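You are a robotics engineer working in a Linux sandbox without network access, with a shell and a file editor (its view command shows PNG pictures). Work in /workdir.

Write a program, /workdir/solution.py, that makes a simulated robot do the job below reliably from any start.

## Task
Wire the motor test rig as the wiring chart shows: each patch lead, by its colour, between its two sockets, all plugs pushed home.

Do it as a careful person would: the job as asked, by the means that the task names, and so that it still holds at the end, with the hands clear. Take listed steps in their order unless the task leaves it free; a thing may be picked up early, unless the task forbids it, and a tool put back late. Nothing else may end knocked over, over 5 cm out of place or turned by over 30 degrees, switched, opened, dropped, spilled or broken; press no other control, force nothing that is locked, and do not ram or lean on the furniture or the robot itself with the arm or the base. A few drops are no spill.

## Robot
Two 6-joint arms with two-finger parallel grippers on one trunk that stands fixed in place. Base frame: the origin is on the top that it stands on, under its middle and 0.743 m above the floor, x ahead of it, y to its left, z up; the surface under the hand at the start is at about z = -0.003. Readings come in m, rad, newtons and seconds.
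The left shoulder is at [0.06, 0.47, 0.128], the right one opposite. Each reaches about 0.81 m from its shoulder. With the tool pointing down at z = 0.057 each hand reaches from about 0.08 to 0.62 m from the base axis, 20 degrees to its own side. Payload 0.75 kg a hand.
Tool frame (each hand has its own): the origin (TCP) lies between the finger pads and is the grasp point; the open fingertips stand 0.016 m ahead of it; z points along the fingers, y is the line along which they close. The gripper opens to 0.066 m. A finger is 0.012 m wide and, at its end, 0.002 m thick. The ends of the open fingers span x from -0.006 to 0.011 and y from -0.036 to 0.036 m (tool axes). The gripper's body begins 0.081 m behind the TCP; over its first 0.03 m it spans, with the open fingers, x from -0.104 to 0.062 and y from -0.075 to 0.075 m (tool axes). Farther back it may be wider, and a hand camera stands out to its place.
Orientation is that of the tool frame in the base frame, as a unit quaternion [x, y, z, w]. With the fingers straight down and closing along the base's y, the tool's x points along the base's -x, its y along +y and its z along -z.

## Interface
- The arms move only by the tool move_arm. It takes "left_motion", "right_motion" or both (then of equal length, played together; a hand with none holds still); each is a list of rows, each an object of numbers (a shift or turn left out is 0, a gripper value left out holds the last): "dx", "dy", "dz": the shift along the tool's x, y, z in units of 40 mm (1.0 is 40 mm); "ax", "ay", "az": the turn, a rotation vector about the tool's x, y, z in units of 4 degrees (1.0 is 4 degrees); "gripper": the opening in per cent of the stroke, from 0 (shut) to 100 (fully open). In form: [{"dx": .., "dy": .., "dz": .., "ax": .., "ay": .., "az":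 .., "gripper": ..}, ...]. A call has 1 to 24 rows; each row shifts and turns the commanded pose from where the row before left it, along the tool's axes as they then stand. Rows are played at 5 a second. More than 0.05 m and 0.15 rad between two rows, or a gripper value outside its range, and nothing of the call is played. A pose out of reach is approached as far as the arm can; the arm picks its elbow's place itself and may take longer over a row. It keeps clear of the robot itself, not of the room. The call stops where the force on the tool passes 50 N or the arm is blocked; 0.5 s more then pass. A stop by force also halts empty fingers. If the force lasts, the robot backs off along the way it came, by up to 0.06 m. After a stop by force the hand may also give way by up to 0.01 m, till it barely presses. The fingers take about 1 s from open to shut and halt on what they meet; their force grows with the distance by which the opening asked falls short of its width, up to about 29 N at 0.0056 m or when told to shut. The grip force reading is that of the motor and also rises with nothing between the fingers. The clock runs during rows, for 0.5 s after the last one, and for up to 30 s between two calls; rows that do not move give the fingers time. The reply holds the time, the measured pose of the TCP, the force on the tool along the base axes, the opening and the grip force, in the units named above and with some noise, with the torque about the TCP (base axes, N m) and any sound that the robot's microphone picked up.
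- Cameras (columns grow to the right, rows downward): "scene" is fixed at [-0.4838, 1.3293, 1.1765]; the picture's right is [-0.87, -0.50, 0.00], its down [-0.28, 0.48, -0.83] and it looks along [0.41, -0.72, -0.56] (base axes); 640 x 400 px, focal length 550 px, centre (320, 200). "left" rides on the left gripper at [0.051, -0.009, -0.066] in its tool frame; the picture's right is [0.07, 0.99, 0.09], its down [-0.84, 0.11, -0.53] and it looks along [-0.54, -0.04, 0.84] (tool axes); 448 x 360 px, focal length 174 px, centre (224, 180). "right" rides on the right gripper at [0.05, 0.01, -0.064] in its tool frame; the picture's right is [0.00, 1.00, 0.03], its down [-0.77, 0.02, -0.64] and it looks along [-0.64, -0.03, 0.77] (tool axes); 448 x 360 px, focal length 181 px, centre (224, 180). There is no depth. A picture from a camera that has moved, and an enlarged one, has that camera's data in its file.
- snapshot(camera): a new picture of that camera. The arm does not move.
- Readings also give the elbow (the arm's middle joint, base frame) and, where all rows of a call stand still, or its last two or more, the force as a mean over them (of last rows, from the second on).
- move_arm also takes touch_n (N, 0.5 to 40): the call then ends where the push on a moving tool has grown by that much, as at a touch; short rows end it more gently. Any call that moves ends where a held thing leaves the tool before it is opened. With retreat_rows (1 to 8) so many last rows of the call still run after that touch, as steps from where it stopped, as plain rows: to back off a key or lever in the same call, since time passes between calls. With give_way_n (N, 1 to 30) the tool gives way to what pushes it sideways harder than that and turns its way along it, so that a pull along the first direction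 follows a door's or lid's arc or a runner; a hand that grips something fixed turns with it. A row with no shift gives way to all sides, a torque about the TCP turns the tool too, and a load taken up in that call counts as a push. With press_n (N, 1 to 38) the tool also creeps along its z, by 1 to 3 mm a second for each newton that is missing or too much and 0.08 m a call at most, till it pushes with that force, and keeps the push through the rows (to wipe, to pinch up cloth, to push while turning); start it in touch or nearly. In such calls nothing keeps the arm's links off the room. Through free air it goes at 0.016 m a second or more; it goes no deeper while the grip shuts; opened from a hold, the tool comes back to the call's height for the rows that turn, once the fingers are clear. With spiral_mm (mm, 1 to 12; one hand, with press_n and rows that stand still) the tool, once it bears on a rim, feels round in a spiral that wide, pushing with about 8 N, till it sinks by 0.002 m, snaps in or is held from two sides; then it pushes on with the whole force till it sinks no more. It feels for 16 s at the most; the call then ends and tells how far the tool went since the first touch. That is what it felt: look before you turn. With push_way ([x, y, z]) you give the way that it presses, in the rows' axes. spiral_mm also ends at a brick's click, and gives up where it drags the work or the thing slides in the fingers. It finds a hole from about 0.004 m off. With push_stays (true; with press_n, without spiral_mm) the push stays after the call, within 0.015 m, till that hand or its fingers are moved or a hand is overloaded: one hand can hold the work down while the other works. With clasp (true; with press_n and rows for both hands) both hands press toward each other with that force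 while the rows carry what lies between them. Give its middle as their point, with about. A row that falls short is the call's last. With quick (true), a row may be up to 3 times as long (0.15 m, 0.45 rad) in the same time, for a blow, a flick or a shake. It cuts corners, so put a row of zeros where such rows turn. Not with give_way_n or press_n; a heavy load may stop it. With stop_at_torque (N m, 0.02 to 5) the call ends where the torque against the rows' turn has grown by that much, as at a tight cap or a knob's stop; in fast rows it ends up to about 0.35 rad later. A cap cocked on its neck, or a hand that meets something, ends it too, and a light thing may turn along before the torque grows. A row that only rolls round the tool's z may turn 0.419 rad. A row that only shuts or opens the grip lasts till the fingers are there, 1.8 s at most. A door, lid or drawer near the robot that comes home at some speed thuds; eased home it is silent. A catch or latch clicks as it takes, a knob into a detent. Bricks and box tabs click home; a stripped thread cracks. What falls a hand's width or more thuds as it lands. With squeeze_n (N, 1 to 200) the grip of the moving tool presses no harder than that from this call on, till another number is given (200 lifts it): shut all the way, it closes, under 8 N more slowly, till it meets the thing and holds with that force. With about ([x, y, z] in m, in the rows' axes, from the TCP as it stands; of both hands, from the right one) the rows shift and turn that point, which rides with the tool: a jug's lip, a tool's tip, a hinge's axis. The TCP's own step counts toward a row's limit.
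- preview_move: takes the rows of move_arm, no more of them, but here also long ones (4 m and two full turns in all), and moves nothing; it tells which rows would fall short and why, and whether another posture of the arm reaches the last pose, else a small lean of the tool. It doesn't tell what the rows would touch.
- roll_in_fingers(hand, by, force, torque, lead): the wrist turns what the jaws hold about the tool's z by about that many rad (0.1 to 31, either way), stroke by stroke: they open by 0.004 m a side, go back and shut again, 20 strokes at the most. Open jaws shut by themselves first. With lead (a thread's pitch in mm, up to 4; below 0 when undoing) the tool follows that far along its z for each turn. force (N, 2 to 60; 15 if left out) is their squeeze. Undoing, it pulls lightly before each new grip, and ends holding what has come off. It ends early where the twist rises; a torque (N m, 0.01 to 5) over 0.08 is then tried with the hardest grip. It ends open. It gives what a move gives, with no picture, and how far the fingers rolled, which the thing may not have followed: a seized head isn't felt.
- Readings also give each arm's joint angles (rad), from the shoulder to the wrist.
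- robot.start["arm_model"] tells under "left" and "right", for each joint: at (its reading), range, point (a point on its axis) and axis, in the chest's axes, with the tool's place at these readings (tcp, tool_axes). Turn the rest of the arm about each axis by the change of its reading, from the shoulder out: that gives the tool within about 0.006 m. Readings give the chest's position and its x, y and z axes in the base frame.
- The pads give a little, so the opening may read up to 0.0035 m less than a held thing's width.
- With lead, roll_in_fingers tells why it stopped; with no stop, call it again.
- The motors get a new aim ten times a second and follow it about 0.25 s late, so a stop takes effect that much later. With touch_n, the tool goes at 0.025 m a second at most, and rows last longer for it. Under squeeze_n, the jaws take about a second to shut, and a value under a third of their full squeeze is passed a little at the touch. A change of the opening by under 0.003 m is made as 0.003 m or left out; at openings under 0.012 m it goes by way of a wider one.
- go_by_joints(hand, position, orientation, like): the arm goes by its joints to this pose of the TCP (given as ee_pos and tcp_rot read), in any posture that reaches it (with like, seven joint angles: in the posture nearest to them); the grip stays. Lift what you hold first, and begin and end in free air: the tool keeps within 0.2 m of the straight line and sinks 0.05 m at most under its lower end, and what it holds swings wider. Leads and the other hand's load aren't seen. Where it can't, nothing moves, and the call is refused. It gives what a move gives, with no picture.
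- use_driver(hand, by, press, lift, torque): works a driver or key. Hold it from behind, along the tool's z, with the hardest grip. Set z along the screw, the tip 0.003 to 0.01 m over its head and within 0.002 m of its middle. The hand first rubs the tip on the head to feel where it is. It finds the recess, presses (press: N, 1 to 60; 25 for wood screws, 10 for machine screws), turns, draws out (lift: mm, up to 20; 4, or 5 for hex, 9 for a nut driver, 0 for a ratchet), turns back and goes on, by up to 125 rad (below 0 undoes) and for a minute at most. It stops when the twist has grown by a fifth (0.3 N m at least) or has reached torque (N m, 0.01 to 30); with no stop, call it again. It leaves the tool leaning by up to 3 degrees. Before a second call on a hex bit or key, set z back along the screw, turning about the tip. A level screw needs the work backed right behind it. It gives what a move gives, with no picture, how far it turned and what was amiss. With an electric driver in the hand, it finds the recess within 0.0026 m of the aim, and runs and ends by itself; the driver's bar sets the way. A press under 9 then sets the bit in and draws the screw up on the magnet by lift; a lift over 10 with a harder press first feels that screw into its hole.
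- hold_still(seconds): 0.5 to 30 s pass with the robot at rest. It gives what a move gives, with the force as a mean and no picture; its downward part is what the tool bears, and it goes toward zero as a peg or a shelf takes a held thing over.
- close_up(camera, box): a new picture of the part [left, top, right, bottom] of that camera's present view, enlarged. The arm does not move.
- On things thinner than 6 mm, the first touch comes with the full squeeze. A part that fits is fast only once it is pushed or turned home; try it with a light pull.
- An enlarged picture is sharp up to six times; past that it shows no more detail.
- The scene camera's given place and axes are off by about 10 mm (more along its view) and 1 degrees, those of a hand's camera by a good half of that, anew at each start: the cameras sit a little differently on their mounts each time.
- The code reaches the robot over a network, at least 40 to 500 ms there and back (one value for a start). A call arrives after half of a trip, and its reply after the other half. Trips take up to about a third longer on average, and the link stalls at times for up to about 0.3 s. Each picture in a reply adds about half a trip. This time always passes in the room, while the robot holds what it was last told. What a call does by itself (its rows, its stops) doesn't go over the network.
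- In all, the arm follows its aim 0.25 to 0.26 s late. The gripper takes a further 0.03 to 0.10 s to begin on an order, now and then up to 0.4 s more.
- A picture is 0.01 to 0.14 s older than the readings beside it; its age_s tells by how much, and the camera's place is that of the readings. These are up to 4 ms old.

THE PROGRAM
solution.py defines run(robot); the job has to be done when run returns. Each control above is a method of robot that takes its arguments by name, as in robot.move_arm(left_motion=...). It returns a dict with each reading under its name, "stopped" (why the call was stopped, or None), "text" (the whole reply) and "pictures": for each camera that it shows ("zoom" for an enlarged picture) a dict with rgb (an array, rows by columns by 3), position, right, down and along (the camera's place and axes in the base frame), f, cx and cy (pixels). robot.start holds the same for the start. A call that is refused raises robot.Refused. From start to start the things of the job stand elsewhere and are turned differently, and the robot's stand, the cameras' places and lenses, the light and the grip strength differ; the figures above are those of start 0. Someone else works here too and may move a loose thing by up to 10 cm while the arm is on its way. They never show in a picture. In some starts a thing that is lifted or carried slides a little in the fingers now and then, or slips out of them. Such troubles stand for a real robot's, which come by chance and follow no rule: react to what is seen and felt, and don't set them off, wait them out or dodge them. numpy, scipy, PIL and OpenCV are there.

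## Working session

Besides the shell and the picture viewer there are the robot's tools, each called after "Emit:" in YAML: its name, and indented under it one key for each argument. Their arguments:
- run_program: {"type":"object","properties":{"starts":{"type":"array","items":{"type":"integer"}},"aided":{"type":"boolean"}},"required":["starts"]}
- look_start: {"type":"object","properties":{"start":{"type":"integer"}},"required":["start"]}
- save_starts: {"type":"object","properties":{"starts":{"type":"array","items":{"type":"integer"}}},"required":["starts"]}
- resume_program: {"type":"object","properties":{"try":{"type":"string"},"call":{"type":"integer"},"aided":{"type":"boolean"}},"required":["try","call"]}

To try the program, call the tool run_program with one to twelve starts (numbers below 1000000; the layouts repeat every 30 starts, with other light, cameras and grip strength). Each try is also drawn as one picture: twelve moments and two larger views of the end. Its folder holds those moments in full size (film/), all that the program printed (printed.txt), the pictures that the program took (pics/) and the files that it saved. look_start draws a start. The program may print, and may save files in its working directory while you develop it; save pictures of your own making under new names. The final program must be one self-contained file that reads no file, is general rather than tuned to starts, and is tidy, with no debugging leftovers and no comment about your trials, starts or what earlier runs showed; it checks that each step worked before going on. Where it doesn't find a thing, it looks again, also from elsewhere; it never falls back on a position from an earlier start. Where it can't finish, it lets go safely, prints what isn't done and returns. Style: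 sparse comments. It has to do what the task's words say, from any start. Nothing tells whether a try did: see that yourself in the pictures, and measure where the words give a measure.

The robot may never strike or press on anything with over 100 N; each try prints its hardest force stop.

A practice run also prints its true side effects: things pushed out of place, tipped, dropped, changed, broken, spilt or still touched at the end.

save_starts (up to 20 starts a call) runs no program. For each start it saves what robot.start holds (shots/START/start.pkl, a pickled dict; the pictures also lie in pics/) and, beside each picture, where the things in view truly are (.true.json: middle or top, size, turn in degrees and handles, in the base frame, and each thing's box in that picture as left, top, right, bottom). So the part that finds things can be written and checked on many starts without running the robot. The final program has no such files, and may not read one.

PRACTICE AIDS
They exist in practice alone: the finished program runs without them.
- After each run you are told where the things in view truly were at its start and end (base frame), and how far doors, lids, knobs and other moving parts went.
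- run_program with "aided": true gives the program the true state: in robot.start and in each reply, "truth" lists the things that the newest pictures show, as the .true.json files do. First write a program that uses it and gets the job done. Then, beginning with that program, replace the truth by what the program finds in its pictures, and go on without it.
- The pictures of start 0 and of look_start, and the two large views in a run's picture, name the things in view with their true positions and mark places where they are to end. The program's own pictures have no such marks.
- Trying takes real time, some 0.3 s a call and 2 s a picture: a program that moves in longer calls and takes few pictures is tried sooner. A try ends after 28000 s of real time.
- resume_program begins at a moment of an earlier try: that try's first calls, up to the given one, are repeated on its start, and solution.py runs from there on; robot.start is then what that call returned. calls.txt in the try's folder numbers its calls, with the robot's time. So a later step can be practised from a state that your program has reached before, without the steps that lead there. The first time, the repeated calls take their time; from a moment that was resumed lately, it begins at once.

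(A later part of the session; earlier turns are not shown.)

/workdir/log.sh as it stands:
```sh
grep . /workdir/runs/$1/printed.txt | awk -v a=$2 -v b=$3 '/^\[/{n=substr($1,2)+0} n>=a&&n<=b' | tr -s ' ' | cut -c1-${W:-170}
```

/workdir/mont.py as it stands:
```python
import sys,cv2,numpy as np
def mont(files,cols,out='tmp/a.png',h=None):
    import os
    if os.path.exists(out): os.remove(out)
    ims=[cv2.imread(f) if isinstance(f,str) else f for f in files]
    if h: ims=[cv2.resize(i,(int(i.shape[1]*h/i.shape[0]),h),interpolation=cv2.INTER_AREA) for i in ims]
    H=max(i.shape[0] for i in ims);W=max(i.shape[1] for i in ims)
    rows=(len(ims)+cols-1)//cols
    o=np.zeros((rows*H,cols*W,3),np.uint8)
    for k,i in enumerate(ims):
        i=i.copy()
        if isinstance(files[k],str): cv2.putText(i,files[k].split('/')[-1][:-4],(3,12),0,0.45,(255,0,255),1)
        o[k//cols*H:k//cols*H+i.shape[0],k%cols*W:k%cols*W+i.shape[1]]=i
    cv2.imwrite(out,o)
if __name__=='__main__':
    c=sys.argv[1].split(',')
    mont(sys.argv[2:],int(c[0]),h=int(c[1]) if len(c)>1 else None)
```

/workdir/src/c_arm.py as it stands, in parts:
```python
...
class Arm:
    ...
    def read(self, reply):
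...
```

View /workdir/tmp/a.png

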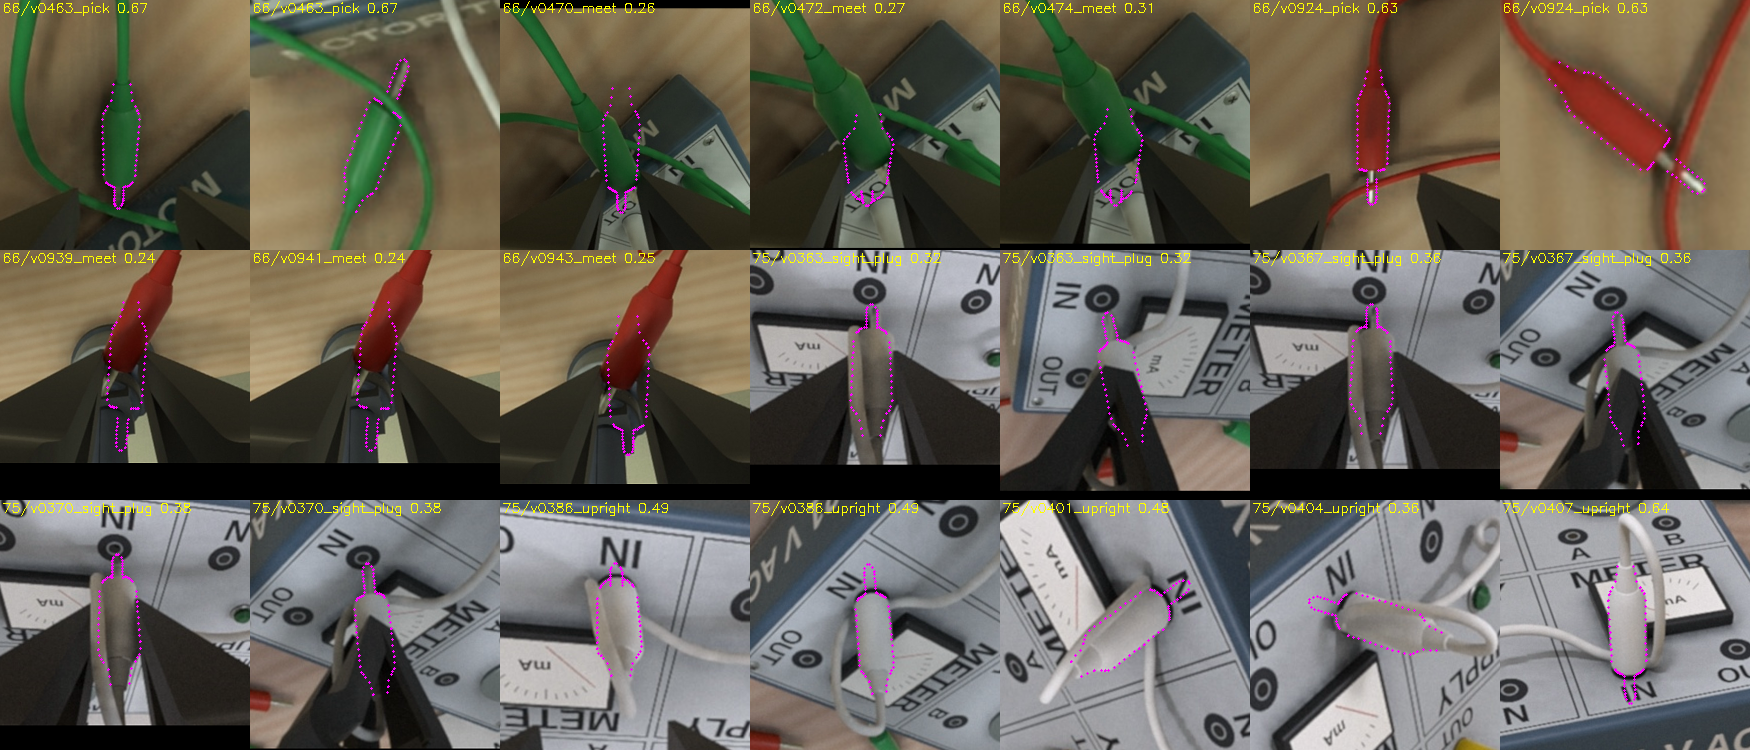

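Emit:
resume_program:
  try: "063_start69"
  call: 783
  aided: true

```text
start 69: the program ran to its end; ended at 1856 s after 104 calls; force stops 0; side effects: none; picture: runs/065_start69/film.png
truly, at the start (base frame, m): red patch lead middle [0.265, -0.336, 0.002]; red banana plug middle [0.238, -0.219, 0.005], turned 8.0 degrees; red banana plug middle [0.294, -0.268, 0.005], turned 1.0 degrees; yellow patch lead middle [0.198, 0.286, 0.002]; yellow banana plug middle [0.136, 0.199, 0.005], turned -28.0 degrees; yellow banana plug middle [0.185, 0.197, 0.005], turned -29.0 degrees; green patch lead middle [0.441, -0.32, 0.002]; green banana plug middle [0.356, -0.274, 0.005], turned 59.0 degrees; green banana plug middle [0.396, -0.228, 0.005], turned 35.0 degrees; white patch lead middle [0.356, 0.241, 0.002]; white banana plug middle [0.309, 0.126, 0.005], turned -34.0 degrees; white banana plug middle [0.434, 0.195, 0.005], turned 21.0 degrees; blue patch lead middle [0.332, 0.274, 0.003]; blue banana plug middle [0.259, 0.213, 0.005], turned -43.0 degrees; blue banana plug middle [0.273, 0.196, 0.005], turned -45.0 degrees; black patch lead middle [0.104, -0.246, 0.002]
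truly, at the end (base frame, m): red patch lead middle [0.265, -0.336, 0.002]; red banana plug middle [0.238, -0.219, 0.005], turned 8.0 degrees; red banana plug middle [0.294, -0.268, 0.005], turned 1.0 degrees; yellow patch lead middle [0.245, 0.036, 0.102]; yellow banana plug middle [0.238, 0.093, 0.055], turned 161.0 degrees; yellow banana plug middle [0.258, -0.037, 0.055], turned 122.0 degrees; green patch lead middle [0.222, 0.095, 0.072]; green banana plug middle [0.244, 0.05, 0.055], turned 29.0 degrees; green banana plug middle [0.146, 0.079, 0.055], turned 77.0 degrees; white patch lead middle [0.193, -0.043, 0.076]; white banana plug middle [0.172, -0.096, 0.055], turned 112.0 degrees; white banana plug middle [0.152, 0.036, 0.055], turned -155.0 degrees; blue patch lead middle [0.204, -0.093, 0.092]; blue banana plug middle [0.265, -0.082, 0.055], turned -176.0 degrees; blue banana plug middle [0.179, -0.139, 0.055], turned 120.0 degrees; black patch lead middle [0.253, -0.062, 0.092]
```

```bash
cd /workdir && W=130 sh log.sh 064_start69 783 1100 | cut -c1-130 | head -50
```

```text
grep: /workdir/runs/064_start69/printed.txt: No such file or directory
```

```bash
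cd /workdir && W=130 sh log.sh 065_start69 783 1100 | cut -c1-130 | head -40; grep -h "^CAL" runs/063_start69/printed.txt | sed 's/.*\(.p.:.*\)/\1/'; for r in 053 063; do grep -h -E "over (left|right) outlet|RESEAT|PLUG_IN|REPLUG" runs/${r}_*/printed.txt | awk '/PLUG_IN/{k=$4" "$5} /outlet/{o=$0} /RESEAT/{if(o!="")print k, o; o=""}' ; done
```

```text
[786 1647s] PLUG_IN 5 black
[791 1658s] survey [0.032 0.102 0.005] ['black [0.11 0.013 0.005] [0.12 0.99 0.01] 0.62']
[791 1658s] pick left black [0.11 0.013 0.005] [0.12 0.99 0.01] 0.62 tilt -30 beta -117 along -0.0040
[796 1676s] fit pick black [0.11 0.014 0.007] [ 0.19 0.96 -0.19] 0.65 moved [ 0.7 0.3 -0.4]
[797 1680s] pick left black [0.11 0.014 0.007] [ 0.19 0.96 -0.19] 0.62 tilt -1 beta 78 along -0.0350
[801 1692s] fit pick black [0.11 0.013 0.007] [ 0.19 0.96 -0.2 ] 0.61 moved [-0. -0.6 -0.6]
[803 1697s] down [-1. -2.8 4.4]
[808 1703s] unsettled [-3.2 0.2 0.7]
[809 1704s] shut left 0.0091 32.2
[814 1718s] laid [ 0.036 0.094 -0.001]
[814 1718s] PLUG_IN 5 black
[816 1722s] survey [0.037 0.089 0.005] ['black [0.08 0.054 0.005] [ 0.95 -0.32 0.05] 0.69']
[816 1722s] pick left black [0.08 0.054 0.005] [ 0.95 -0.32 0.05] 0.69 tilt -3 beta -84 along -0.0040
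[820 1734s] fit pick black [0.08 0.054 0.005] [ 0.94 -0.34 0.02] 0.69 moved [ 0.2 -0.2 -0.3]
[823 1740s] down [-0.9 -1.1 1.6]
[825 1742s] shut left 0.0109 32.0
[827 1744s] held meet left face [-0.5 -0.2 11.9] beta -89.0 wy -0.026 score 0.82
[827 1744s] pass options 543 cost -0.68 black [ 0.221 -0.09 0.204] [-0.53 0.35 -0.77] 0.82
[830 1756s] held meet left face [-0.7 -0.4 11.3] beta -89.3 wy -0.015 score 0.77
[833 1763s] held meet left face [-0.8 0.1 11.5] beta -87.7 wy -0.008 score 0.74
[841 1774s] shut right 0.0109 31.9
[845 1778s] held hand_over right face [ 8. -0.1 29.7] beta 18.5 wy -0.005 score 0.75
[850 1796s] over right outlet 1 exit -139 far 146 q5 0.5
[856 1802s] held sight_plug right face [ 7.8 0.5 29.9] beta 19.3 wy 0.004 score 0.55
[861 1807s] held sight_plug right face [ 7.8 0.5 29.7] beta 19.6 wy 0.002 score 0.53
[862 1812s] dip [-0.2 -0.3 2.4] [-0.4 0.2 -3.7] True 1
[867 1822s] ! None ['heard: snap']
[869 1829s] pushed True [-0. -0.3 -0.5]
[875 1834s] upright 5 2 h -0.4 0.66
[879 1843s] rose right [-1. 1. -5.]
[887 1855s] rig [ 0.231 -0.017 0.043] 0.157
[887 1855s] HOME {0, 1, 3, 4, 5, 6, 7, 9, 10, 11}
4 blue [731 1260s]   over right outlet 1 exit -135 far 179 q5 0.2
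5 black [829 1402s]   over right outlet 1 exit -143 far 137 q5 0.2
1 green [433 739s]   over left outlet -1 exit -121 far 150 q5 1.1
5 black [927 1508s]   over right outlet 1 exit -152 far 132 q5 0.3
10 white [358 723s]   over right outlet 1 exit -161 far 99 q5 0.6
8 red [878 1655s]   over left outlet -1 exit -126 far 143 q5 1.1
1 green [467 808s]   over left outlet 1 exit 127 far 155 q5 -0.0
```

```bash
cd /workdir && grep -E " rig \[|shove" runs/063_start69/printed.txt | tail -9 | cut -c1-110; grep -n "outlet" exp/hooks.py | cut -c1-400; cat > t22.py <<'EOF'
import glob,re,collections
rows=[]
for f in sorted(glob.glob('runs/0[4-6]*/printed.txt')):
    L=open(f).read().split('\n')
    if not any('prepared' in l for l in L): continue
    done=collections.Counter(); cur=None
    for l in L:
        m=re.search(r'PLUG_IN (\d+) (\w+)',l)
        if m: cur=dict(f=f[5:16],k=int(m[1]),c=m[2],tied=done[m[2]]>0,sw=0,bad=0,n=l.split()[0]); continue
        if cur is None: continue
        m=re.search(r'over (\w+) outlet (-?\d) exit (-?\d+) far (-?\d+) q5 (\S+)',l)
        if m and 'd' not in cur: cur.update(arm=m[1],o=int(m[2]),ex=int(m[3]),far=int(m[4]),d=(int(m[3])-int(m[4])+180)%360-180,q5=float(m[5]))
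        if 'SWEEP' in l and not cur.get('in'): cur['sw']+=1
        if ' pushed ' in l and not cur.get('in') and 'd' in cur: cur['in']=1; done[cur['c']]+=1; rows.append(cur)
        if re.search(r'RESEAT %d\b'%cur['k'],l): cur['bad']=1
print(len(rows),sorted({r['f'][:3] for r in rows}))
for tied in (0,1):
    print('tied',tied)
    for lo in range(-150,150,30):
        R=[r for r in rows if r['tied']==tied and lo<=r['d']<lo+30]
        if R: print('  ',lo,len(R),'sweeps',sum(r['sw']>0 for r in R),'bad',sum(r['bad'] for r in R))
for k in range(12):
    R=[r for r in rows if r['k']==k and r['tied']]
    if R: print(k,R[0]['c'],'far',R[0]['far'],' '.join('%d%s%s'%(r['d'],'s'*(r['sw']>0),'!'*r['bad']) for r in sorted(R,key=lambda r:r['d'])))
EOF
python3 t22.py
```

```text
[934 1993s]  rig [0.169 0.036 0.043] -0.247
[970 2082s]  rig [0.199 0.102 0.043] -0.452
[1005 2146s]  rig [0.28  0.064 0.043] 0.119
[1228 2578s]  rig [0.28  0.064 0.043] 0.119
[1228 2578s] SNAG shove [0.322 0.207 0.024] [ 0.119 -0.993  0.   ] 0.05
[1256 2626s]  rig [0.274 0.016 0.043] 0.012
[1256 2626s] SNAG shove [0.331 0.154 0.024] [ 0.012 -1.     0.   ] 0.05
[1284 2677s]  rig [ 0.272 -0.028  0.043] -0.124
[1417 2935s]  rig [ 0.272 -0.028  0.043] -0.124
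34:after(Job, 'come_over', lambda r, self, arm, held, face, *a: arm.outlet and log('  over', arm.side, 'outlet %d' % arm.outlet, 'exit %.0f' % np.degrees(heading(arm.outlet * r[1][:, 0])), 'far %.0f' % np.degrees(heading(arm.far_end - face)), 'q5 %.1f' % arm.q[5]))
434 ['050', '053', '063']
tied 0
   -120 1 sweeps 0 bad 0
   -90 6 sweeps 0 bad 0
   -60 81 sweeps 4 bad 0
   -30 44 sweeps 3 bad 0
   0 8 sweeps 0 bad 0
   30 61 sweeps 2 bad 0
   60 12 sweeps 0 bad 0
   90 3 sweeps 0 bad 1
tied 1
   -120 3 sweeps 0 bad 0
   -90 7 sweeps 0 bad 0
   -60 28 sweeps 3 bad 0
   -30 25 sweeps 1 bad 1
   0 28 sweeps 0 bad 0
   30 32 sweeps 5 bad 1
   60 54 sweeps 4 bad 3
   90 41 sweeps 4 bad 2
1 green far 151 -47 -46 -45 -31 -31 -31 -30 -28 -28 -28s! -27 -27 64 64 66 67 67 67 67 68 68 69 69 69 69 69 69 69 70 70 70s 71 71 71 72 89s!
2 red far 175 -74 -68 -64 -60 -59 -58 -58 -58 -58 -56 -56 -55s -55 -55 -54 -46 36 47 50 50 51s 51 54 54 55 55s 55 56s 56 57 58 58 58 59 60 62
3 yellow far 85 -18 -18 -16 -16 -16 -16 -15 -14 -14 -14 -14 -14 -14 -13 36 97 97 97s 97 98 98 98 99 99 99 100 100 100 100 100 101 101 101 101 102 102
4 blue far -160 -69 -68 -67 -67 6 11 14 19 19 20 20 20 21 21 21 21 22 22 22 22 23 23 23 24 25 26 27 28 29 31 33 35 36 36 38 46! 46
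5 black far 132 -39 -36s -36 -35 -35 -34 -34 -34s -33 70 71 75 75s 75 75 76 76s! 76 76 76 77 77 78 78 78 79 80 80 80 80! 80 80 80 81 81 93
7 white far -101 -98 -97
9 black far -51 -115
10 white far 85 -18 -18 -15 -15 -13 25 29 29 39 40s 41 45s 59 70 84 93 96 96 97 97 98 98 98s 99 99 99 99s 100s 100 100 100! 101! 101 101
```

```bash
cd /workdir; grep -E "prepared| rig \[" runs/063_start69/printed.txt | head -5 | cut -c1-110; W=130 sh log.sh 063_start69 322 402 | cut -c1-130; for d in runs/063_*; do echo $d $(grep -E "prepared" $d/printed.txt | cut -d' ' -f3- | cut -c1-42) $(grep -E " rig \[" $d/printed.txt | tail -1| cut -d' ' -f3-); done
```

```text
[77 201s] prepared [ 0.257 -0.032  0.043] -0.04819886241571888 0.9813485957070655
[438 955s]  rig [ 0.257 -0.032  0.043] -0.048
[505 1127s]  rig [ 0.231 -0.017  0.043] 0.157
[795 1672s]  rig [ 0.231 -0.017  0.043] 0.157
[804 1694s]  rig [ 0.231 -0.017  0.043] 0.157
[322 689s] PLUG_IN 6 green
[326 697s] survey [ 0.358 -0.272 0.005] ['red [ 0.293 -0.266 0.005] [-0.03 1. -0.02] 0.70', 'green [ 0.395 -0.226 0.006] [-0.58 0.
[326 697s] pick right green [ 0.395 -0.226 0.006] [-0.58 0.82 -0.03] 0.76 tilt 0 beta -99 along -0.0040
[329 708s] fit pick green [ 0.395 -0.226 0.004] [-0.58 0.81 -0.02] 0.72 moved [ 0.5 -0. -1.1]
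[333 715s] down [0.1 0.2 1.7]
[335 718s] shut right 0.0109 32.0
[340 731s] trailed [ 0.356 0.195 -0.001] [-0.991 0.109 0.077]
[341 731s] held meet right face [-0.7 0.6 11.6] beta -101.7 wy 0.005 score 0.95
[341 731s] pass options 1121 cost -0.28 green [0.308 0.083 0.166] [-0.21 -0.83 -0.52] 0.95
[343 736s] held meet right face [-0.5 -0.4 11.1] beta -102.0 wy -0.004 score 0.79
[346 744s] held meet right face [-0.1 -0.5 10.6] beta -99.1 wy -0.010 score 0.83
[354 756s] shut left 0.0109 32.2
[358 760s] held hand_over left face [ 7.7 -0.1 29.2] beta 17.5 wy -0.004 score 0.74
[362 776s] over left outlet 1 exit 90 far 35 q5 0.5
[367 782s] held sight_plug left face [ 7.1 0. 29.4] beta 17.7 wy 0.002 score 0.73
[370 786s] held sight_plug left face [ 6.9 0. 29.1] beta 18.0 wy 0.002 score 0.68
[381 802s] dip [ 0.3 -0.4 1.9] [-0.5 -0.3 -4. ] True 1
[385 810s] ! None ['heard: snap']
[387 817s] pushed True [-0.5 0. -0.2]
[392 822s] upright 6 2 h 0.2 0.83
[396 830s] rose left [ 0. 1. -5.]
[399 834s] PLUG_IN 1 green
runs/063_start60 prepared [ 0.281 -0.058 0.038] -0.0818649 rig [ 0.281 -0.058 0.038] -0.082
runs/063_start63 prepared [ 0.358 -0.018 0.044] 0.06366247 rig [ 0.354 -0.016 0.044] 0.089
runs/063_start64 prepared [ 0.297 -0.08 0.043] 0.04806755 rig [ 0.297 -0.08 0.043] 0.048
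runs/063_start66 prepared [ 0.371 -0.001 0.035] 0.00604704 rig [ 0.371 -0.001 0.035] 0.006
runs/063_start68 prepared [ 0.324 -0.07 0.042] 0.00085172 rig [ 0.324 -0.07 0.042] 0.001
runs/063_start69 prepared [ 0.257 -0.032 0.043] -0.0481988 rig [ 0.272 -0.028 0.043] -0.124
runs/063_start72 prepared [ 0.371 -0.12 0.046] 0.02106019 rig [ 0.371 -0.12 0.046] 0.021
runs/063_start74 prepared [ 0.329 -0.034 0.038] -0.1833918 rig [ 0.335 -0.035 0.038] -0.176
runs/063_start75 prepared [ 0.371 -0.074 0.039] 0.16319471 rig [ 0.368 -0.08 0.039] 0.165
runs/063_start91 prepared [ 0.338 -0.08 0.042] 0.06093791 rig [ 0.338 -0.08 0.042] 0.061
runs/063_start92 prepared [ 0.357 -0.02 0.047] 0.03456189 rig [ 0.357 -0.02 0.047] 0.035
runs/063_start95 prepared [ 0.344 -0.009 0.036] -0.0062449 rig [ 0.344 -0.009 0.036] -0.006
```

```bash
cd /workdir && W=150 sh log.sh 063_start69 399 512 | grep -v "survey.*\[\]$" | grep -v "survey [^']*'\(red\|blue\|black\)" | cut -c1-150; D=runs/063_start69; python3 mont.py 4,330 $D/d0403_7_survey.jpg $D/d0405_8_survey.jpg $D/d0407_9_survey.jpg $D/d0409_0_survey.jpg $D/d0411_1_survey.jpg $D/d0434_trouble.jpg $D/d0468_3_survey.jpg $D/d0470_4_survey.jpg
```

```text
[399 834s] PLUG_IN 1 green
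[433 942s] TROUBLE no loose green plug was found ['wire', 'connect', 'plug_in', 'find']
green lead: no loose green plug was found
[438 955s] rig [ 0.257 -0.032 0.043] -0.048
[438 955s] PLUG_IN 1 green
[470 1054s] survey [0.292 0.038 0.043] ['green [0.299 0.042 0.05 ] [ 0.16 -0.99 -0.04] 0.64']
[470 1054s] pick left green [0.299 0.042 0.05 ] [ 0.16 -0.99 -0.04] 0.64 tilt 33 beta -101 along -0.0040
[473 1065s] fit pick green [0.299 0.042 0.049] [ 0.17 -0.98 -0.03] 0.65 moved [ 0.3 -0.2 -0.5]
[475 1070s] down [-0.6 -1.2 2.7]
[480 1076s] unsettled [-0.4 -0.5 2.4]
[481 1077s] shut left 0.0109 32.4
[483 1080s] held meet left face [-0.3 0.3 16.4] beta -101.9 wy 0.003 score 0.69
[483 1080s] pass options 777 cost -0.71 green [0.231 0.094 0.178] [-0.33 0.5 -0.8 ] 0.69
[485 1086s] held meet left face [-0.7 0.5 17.1] beta -101.5 wy -0.003 score 0.82
[488 1094s] held meet left face [-1. 0.7 17.2] beta -100.9 wy -0.000 score 0.83
[493 1102s] shut right 0.0112 31.9
[497 1105s] held hand_over right face [ 7.8 -0.3 29.6] beta 19.0 wy -0.002 score 0.77
[501 1122s] over right outlet 1 exit -138 far 152 q5 0.6
[503 1122s] reg right [inf inf inf]
[505 1127s] rig [ 0.231 -0.017 0.043] 0.157
[508 1136s] over right outlet 1 exit -133 far 150 q5 0.5
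[512 1142s] held sight_plug right face [ 7.4 0. 28.8] beta 19.5 wy -0.003 score 0.44
[512 1142s] strays 1211 210 [ 6. -1. 16.]
[512 1142s] SWEEP [ 0.902 0.433 -0. ]
```

View /workdir/tmp/a.png

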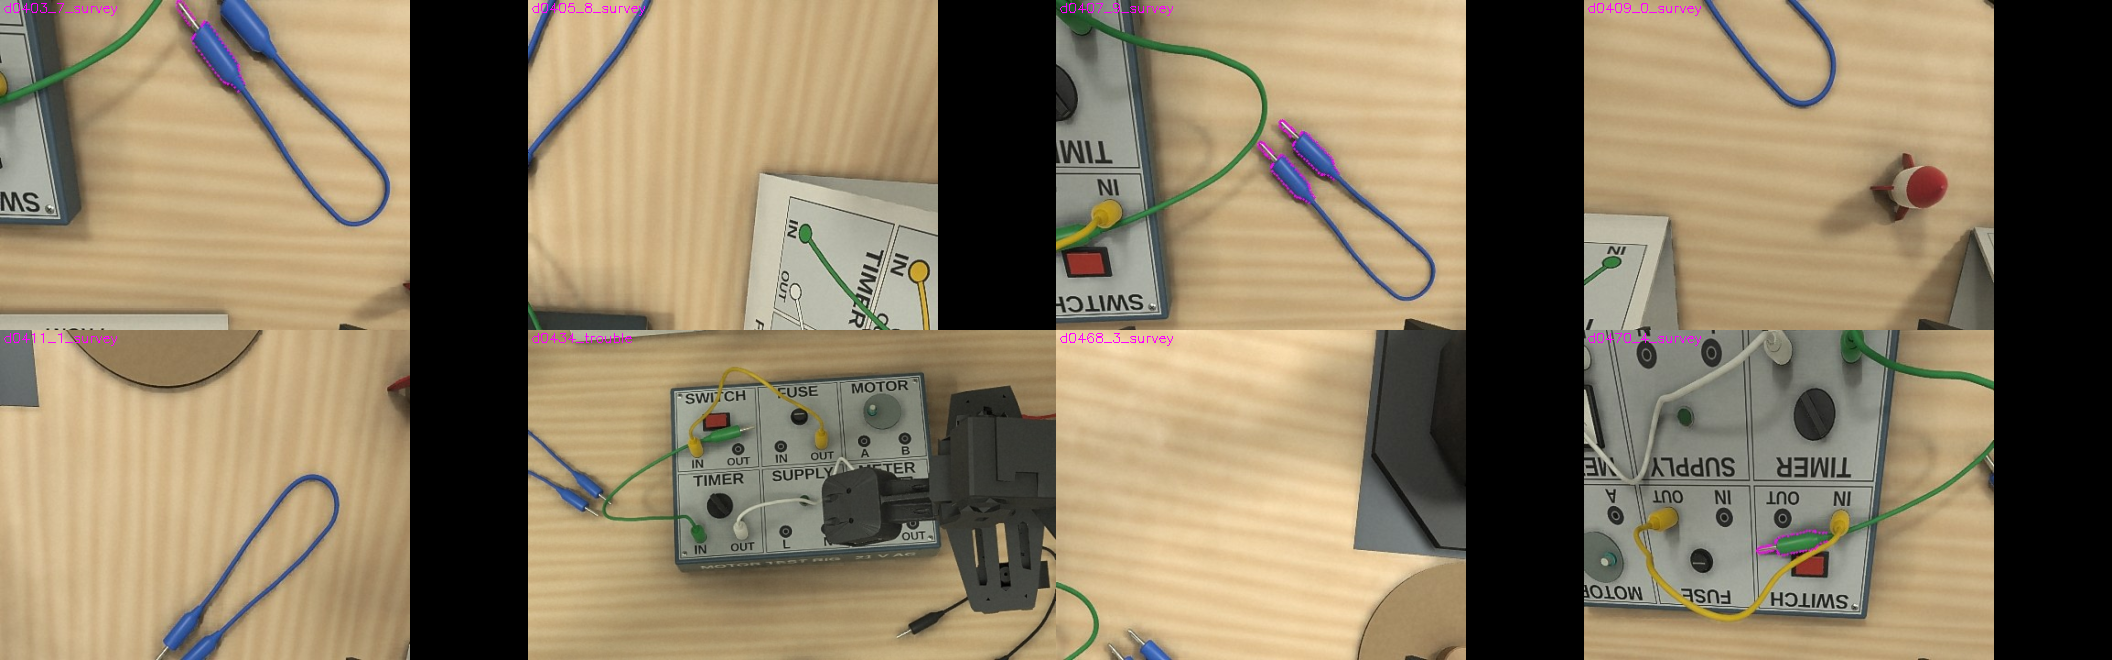

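```bash
cd /workdir && cat src/a_base.py src/b_panel.py
```

```text
from collections import namedtuple
from contextlib import suppress
from itertools import product

import numpy as np
import cv2
from scipy import ndimage
from scipy.optimize import least_squares
from scipy.spatial.transform import Rotation

UP = np.array([0.0, 0.0, 1.0])
rad = np.radians


def unit(v):
    v = np.asarray(v, float)
    return v / (np.linalg.norm(v, axis=-1, keepdims=True) + 1e-12)


def norm(v):
    return np.linalg.norm(v, axis=-1)


def dot(a, b):
    return np.sum(a * b, -1)


def times(k, v):
    return np.asarray(k)[..., None] * v


def apply(R, v):
    return (R @ np.asarray(v)[..., None])[..., 0]


def back(R):
    return np.swapaxes(R, -1, -2)


def rot(v):
    v = np.asarray(v, float)
    return cv2.Rodrigues(v)[0] if v.ndim == 1 else Rotation.from_rotvec(v).as_matrix()


def rotvec(R):
    return Rotation.from_matrix(R).as_rotvec()


def rot_y(a):
    return rot(times(a, [0, 1, 0]))


def rot_z(a):
    return rot(times(a, UP))


def swing(a, b):
    """The shortest turn that takes direction a to direction b."""
    axis = np.cross(a, b)
    return rot(times(np.arctan2(norm(axis), dot(a, b)), unit(axis)))


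def frame(z, x):
    z, x = np.broadcast_arrays(unit(z), x)
    y = unit(np.cross(z, x))
    return np.stack([np.cross(y, z), y, z], -1)


def wrap(a):
    return (a + np.pi) % (2 * np.pi) - np.pi


def heading(v):
    return np.arctan2(v[..., 1], v[..., 0])


def level(a):
    return np.stack([np.cos(a), np.sin(a), 0 * a], -1)


def flat(v):
    return v * (1 - UP)


def patch(centre, half):
    """The corners of a box round `centre`."""
    return centre + half * (np.indices((2, 2, 2)).reshape(3, -1).T * 2 - 1)


def tool_axes(yaw, lean=0.0):
    """Fingers down, leaning by `lean` toward `yaw`; the camera sits on the side away from `yaw`."""
    return rot_z(yaw) @ rot_y(np.pi - lean)


UPPER = np.hypot(0.0595, 0.3)
KINK = np.arctan2(0.0595, 0.3)
FORE, HAND = 0.3, 0.1998
# The joints are kept off their stops, the elbow and the wrist off their stretched poses.
Q_LOW = np.array([-2.2, -0.9, 0.55, -2.9, 0.33, -2.95])
Q_HIGH = np.array([2.2, 1.17, 3.0, 2.9, 2.12, 2.95])


def links(shoulder, q):
    q = np.moveaxis(q, -1, 0)
    turn = rot_z(q[0])
    elbow = shoulder + (turn @ rot_y(q[1] + KINK))[..., 2] * UPPER
    fore = turn @ rot_y(q[1] + q[2]) @ rot_z(q[3])
    return elbow, fore, fore @ rot_y(q[4]) @ rot_z(q[5])


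def forward(shoulder, q):
    elbow, fore, R = links(shoulder, q)
    return elbow + fore[..., 2] * FORE + R[..., 2] * HAND, R


def inverse(shoulder, p, R):
    w = p - R[..., 2] * HAND - shoulder
    bend = np.arccos(np.clip((dot(w, w) - UPPER ** 2 - FORE ** 2) / (2 * UPPER * FORE), -1, 1))
    lift = np.arctan2(norm(flat(w)), w[..., 2]) - np.arctan2(FORE * np.sin(bend), UPPER + FORE * np.cos(bend))
    W = back(rot_z(heading(w)) @ rot_y(lift + bend)) @ R
    return np.stack([heading(w), lift - KINK, bend + KINK, heading(W[..., 2]),
                     np.arccos(np.clip(W[..., 2, 2], -1, 1)), np.arctan2(W[..., 2, 1], -W[..., 2, 0])], -1)


class View:
    def __init__(self, picture):
        self.rgb = np.ascontiguousarray(picture["rgb"], np.uint8)
        u, _, vt = np.linalg.svd(np.array([picture[k] for k in ("right", "down", "along")], float).T)
        self.R, self.p = u @ vt, np.array(picture["position"], float)
        self.f, self.c = float(picture["f"]), np.array([picture["cx"], picture["cy"]], float) - 0.5
        self.size = np.array(self.rgb.shape[1::-1])

    def project(self, X):
        local = (np.asarray(X) - self.p) @ self.R
        return local[..., :2] / np.maximum(local[..., 2:], 1e-3) * self.f + self.c

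    def rays(self, px):
        xy = (np.asarray(px, float) - self.c) / self.f
        return unit(np.concatenate([xy, np.ones_like(xy[..., :1])], -1) @ self.R.T)

    def at_height(self, px, z):
        d = self.rays(px)
        return self.p + d * ((z - self.p[2]) / d[..., 2:])


# Panel frame: x toward its back, y to its left, z up. Sockets: back row, then front row, from the left.
SOCKETS = np.array([[x - 0.025, y + dy, 0.0] for x in (0.0475, -0.0475)
                    for y in (0.09, 0.0, -0.09) for dy in (0.022, -0.022)])


def grey(rgb):
    return cv2.cvtColor(rgb, cv2.COLOR_RGB2GRAY).astype(np.float32)


def peaks(score, least, apart):
    top = (score == ndimage.maximum_filter(score, apart)) & (score > least)
    top[[0, -1]] = top[:, [0, -1]] = False
    return np.array([sharpen(score, y, x) for y, x in np.argwhere(top)]).reshape(-1, 2)


def sharpen(score, y, x):
    def vertex(a, b, c):
        return 0.5 * (a - c) / min(a - 2 * b + c, -1e-9)
    return np.array([y + vertex(*score[y - 1:y + 2, x]), x + vertex(*score[y, x - 1:x + 2])])


class Sheet:
    """A raster on a plane; rows run along its x, columns along its y."""

    def __init__(self, origin, axes, half, step):
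        self.origin, self.axes, self.step = np.asarray(origin, float), np.asarray(axes, float), step
        self.mid = np.round(np.array(half) / step)
        self.points = self.world(np.moveaxis(np.indices((2 * self.mid + 1).astype(int)), 0, -1))

    def world(self, cell):
        return self.origin + (np.asarray(cell) - self.mid) * self.step @ self.axes[:, :2].T

    def cell(self, X):
        return (np.asarray(X) - self.origin) @ np.linalg.pinv(self.axes[:, :2]).T / self.step + self.mid

    def image(self, view):
        px = view.project(self.points).astype(np.float32)
        return cv2.remap(view.rgb, px, None, cv2.INTER_LINEAR, borderMode=cv2.BORDER_REPLICATE), ((px > 0) & (px < view.size - 1)).all(-1)


def socket_grids(dots, least):
    """The sockets' pattern, laid so that at least `least` of them meet `dots` (in mm); the best ways first."""
    found, model, grids = dots @ (1, 1j), 1000 * SOCKETS @ (1, 1j, 0), []
    for i, j in ((0, 11), (5, 6), (1, 10)):
        stretch = (found[:, None] - found) / (model[i] - model[j])
        for a, b in np.argwhere(np.abs(stretch - 1.1) < 0.55):
            gaps = np.abs(found[b] + stretch[a, b] * (model[:, None] - model[j]) - found)
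            near = gaps.min(1) < 13
            if near.sum() >= least:
                H, met = cv2.findHomography(SOCKETS[near, :2], dots[gaps.argmin(1)[near]], cv2.RANSAC, 2.5)
                if met.sum() >= least:
                    grids.append((-int(met.sum()), cv2.perspectiveTransform(SOCKETS[None, :, :2], H)[0]))
    return [grid for _, grid in sorted(grids, key=lambda g: g[0])]


def dark_discs(shade, least):
    disc = np.clip(np.hypot(*np.mgrid[-10:11, -10:11]) - 6.2, 0, 1).astype(np.float32)
    score = cv2.matchTemplate(shade, disc, cv2.TM_CCOEFF_NORMED)
    score[cv2.matchTemplate(shade, disc - disc.mean(), cv2.TM_CCORR) < 30 * disc.size * disc.var()] = 0
    return peaks(score, least, 15) + 10


def find_sockets(view, centre):
    sheet = Sheet(centre, np.eye(3), (0.24, 0.32), 0.001)
    grids = socket_grids(dark_discs(grey(sheet.image(view)[0]), 0.68), 12)
    return view.project(sheet.world(grids[0])) if grids else None


def read_chart(view, centre, axes):
    """The colour of the chart's dot at each socket, and the pixels of these dots; None if it isn't legible."""
    sheet = Sheet(centre, axes, (0.22, 0.32), 0.001)
    rgb = sheet.image(view)[0].astype(np.float32)
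    rgb *= 220 / (ndimage.grey_closing(cv2.blur(rgb, (3, 3)), (31, 31, 1)) + 1)
    for grid in socket_grids(dark_discs(rgb.min(-1), 0.5), 10):
        dots = sample(cv2.blur(rgb, (5, 5)), grid[:, ::-1])
        marks = np.array([likeness(dots, colour) for colour in COLOURS])
        if (np.bincount(marks.argmax(0)) == 2).all() and marks.max(0).min() > 0.4:
            return [COLOURS[k] for k in marks.argmax(0)], view.project(sheet.world(grid))
    return None


def solve_pose(view, model, px, R, p, stiff=0.0):
    """Pose of `model` that projects it onto px, starting from R, p."""
    def miss(x):
        return np.r_[(view.project(model @ (rot(x[:3]) @ R).T + p + x[3:]) - px).ravel(), stiff * x[:3]]
    fit = least_squares(miss, np.zeros(6), loss="soft_l1", f_scale=0.5, x_scale=[1, 1, 1, 0.1, 0.1, 0.1])
    return rot(fit.x[:3]) @ R, p + fit.x[3:], np.hypot(*fit.fun[:-3].reshape(-1, 2).T)


def print_spots():
    spots = [(x + dx, y + dy, 0) for x in (0.0475, -0.0475) for y in (0.09, 0, -0.09)
             for dx, dy in [(0.038, k) for k in (-0.024, -0.012, 0, 0.012, 0.024)]
             + [(k, j) for k in (-0.025, -0.039) for j in (-0.022, 0.022)]]
    corners = [(x, y, 0) for x in (0.088, 0, -0.088) for y in (0.045, -0.045)] + [(0, 0.128, 0), (0, -0.128, 0)]
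    return np.array(spots + corners)


class Panel:
    """The rig's top as it was first seen, to be recognised in later pictures."""

    def __init__(self, views, R, p):
        self.sheet = Sheet(np.zeros(3), np.eye(3), (0.115, 0.155), 0.0005)
        seen = Sheet(p, R, (0.115, 0.155), 0.0005)
        self.rgb = seen.image(views[0])[0]
        for view in views[1:]:
            rgb, inside = seen.image(view)
            gain = self.rgb[inside].mean(0) / rgb[inside].mean(0)
            self.rgb[inside] = np.clip(rgb[inside] * gain, 0, 255)
        self.spots = print_spots()

    def matches(self, view, R, p, step, half, reach):
        sheet = Sheet(p, R, (0.115 + reach, 0.155 + reach), step)
        rgb, inside = sheet.image(view)
        shade = cv2.GaussianBlur(grey(rgb), (0, 0), 0.8)
        model = Sheet(np.zeros(3), np.eye(3), (0.115 + reach, 0.155 + reach), step)
        blur = np.hypot(0.8 * step, 0.4 * norm(view.p - p) / view.f) / self.sheet.step
        known = cv2.remap(cv2.GaussianBlur(grey(self.rgb), (0, 0), blur),
                          self.sheet.cell(model.points)[..., ::-1].astype(np.float32), None, cv2.INTER_LINEAR)
        h, w = int(half / step), int(reach / step)
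        found = []
        for spot in self.spots:
            y, x = np.round(model.cell(spot)).astype(int)
            score = cv2.matchTemplate(shade[y - h - w:y + h + w + 1, x - h - w:x + h + w + 1],
                                      known[y - h:y + h + 1, x - h:x + h + 1], cv2.TM_CCOEFF_NORMED)
            j, i = np.unravel_index(score.argmax(), score.shape)
            y1, x1 = y + j - w, x + i - w
            if score[j, i] > (0.6 if reach > 0.005 else 0.8) and 0 < j < 2 * w and 0 < i < 2 * w \
                    and inside[y1 - h:y1 + h, x1 - h:x1 + h].mean() > 0.9:
                found.append(np.r_[model.world([y, x]), sheet.world(sharpen(score, j, i) + [y - w, x - w])])
        found = np.reshape(found, (-1, 6))
        return found[:, :3], found[:, 3:]

    def locate(self, view, R, p, reach=0.04):
        """Panel points and the pixels that show them, and the pose that they give; None if it isn't seen."""
        model, seen = self.matches(view, R, p, 0.001, 0.012, reach)
        if len(model) < 4:
            return None
        flat = ((seen - p) @ R)[:, :2]
        agree = cv2.estimateAffinePartial2D(model[:, :2] * 1000, flat * 1000, ransacReprojThreshold=4)[1].ravel() > 0
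        if agree.sum() < 4:
            return None
        R, p, _ = solve_pose(view, model[agree], view.project(seen[agree]), R, p, stiff=10)
        for reach in (0.005, 0.002):
            model, seen = self.matches(view, R, p, 0.0005, 0.007, reach)
            if len(model) < 6:
                return None
            px = view.project(seen)
            R, p, miss = solve_pose(view, model, px, R, p, stiff=2)
        good = miss < max(0.7, view.f / 400)
        return (model[good], px[good], R, p) if good.sum() >= 6 else None
```

```bash
cd /workdir && cat src/*.py > tmp/all.py && python3 - <<'EOF'
import ast,collections,re
src=open('/workdir/tmp/all.py').read(); t=ast.parse(src)
words=collections.Counter(re.findall(r'[A-Za-z_]\w*',re.sub(r'""".*?"""|#[^\n]*','',src,flags=re.S)))
defs=set()
for n in ast.walk(t):
    if isinstance(n,(ast.FunctionDef,ast.ClassDef)): defs.add(n.name)
    if isinstance(n,ast.Name) and isinstance(n.ctx,ast.Store): defs.add(n.id)
    if isinstance(n,ast.Attribute) and isinstance(n.ctx,ast.Store): defs.add(n.attr)
    if isinstance(n,ast.alias): defs.add(n.asname or n.name)
print('once:',[d for d in defs if words[d]<2])
loads={n.attr for n in ast.walk(t) if isinstance(n,ast.Attribute) and isinstance(n.ctx,ast.Load)}
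print('attr never read:',{n.attr for n in ast.walk(t) if isinstance(n,ast.Attribute) and isinstance(n.ctx,ast.Store)}-loads)
for f in ast.walk(t):
    if isinstance(f,ast.FunctionDef):
        st={n.id for n in ast.walk(f) if isinstance(n,ast.Name) and isinstance(n.ctx,ast.Store)}|{a.arg for a in f.args.args}
        ld={n.id for n in ast.walk(f) if isinstance(n,ast.Name) and isinstance(n.ctx,ast.Load)}
        if st-ld-{'_','self'}: print(f.name,st-ld-{'_','self'})
print(len(src.split('\n')),'lines; longest',max(map(len,src.split('\n'))),'comments',len(re.findall(r'#[^\n]*',src)),'docstrings',src.count('"""')//2)
print(re.findall(r'.*(?:print\(|open\(|truth|pickle|imwrite|imread).*',src))
EOF
```

```text
once: ['squeeze', 'run', 'wrap']
attr never read: {'squeeze'}
1842 lines; longest 150 comments 24 docstrings 93
['                print(f"{self.wiring[k]} lead: {trouble}")', '        print(f"Stopped: {trouble}")', '    print(f"Not done: the {\', \'.join(unfinished)} lead." if unfinished else "All leads are plugged in as the chart shows.")']
```

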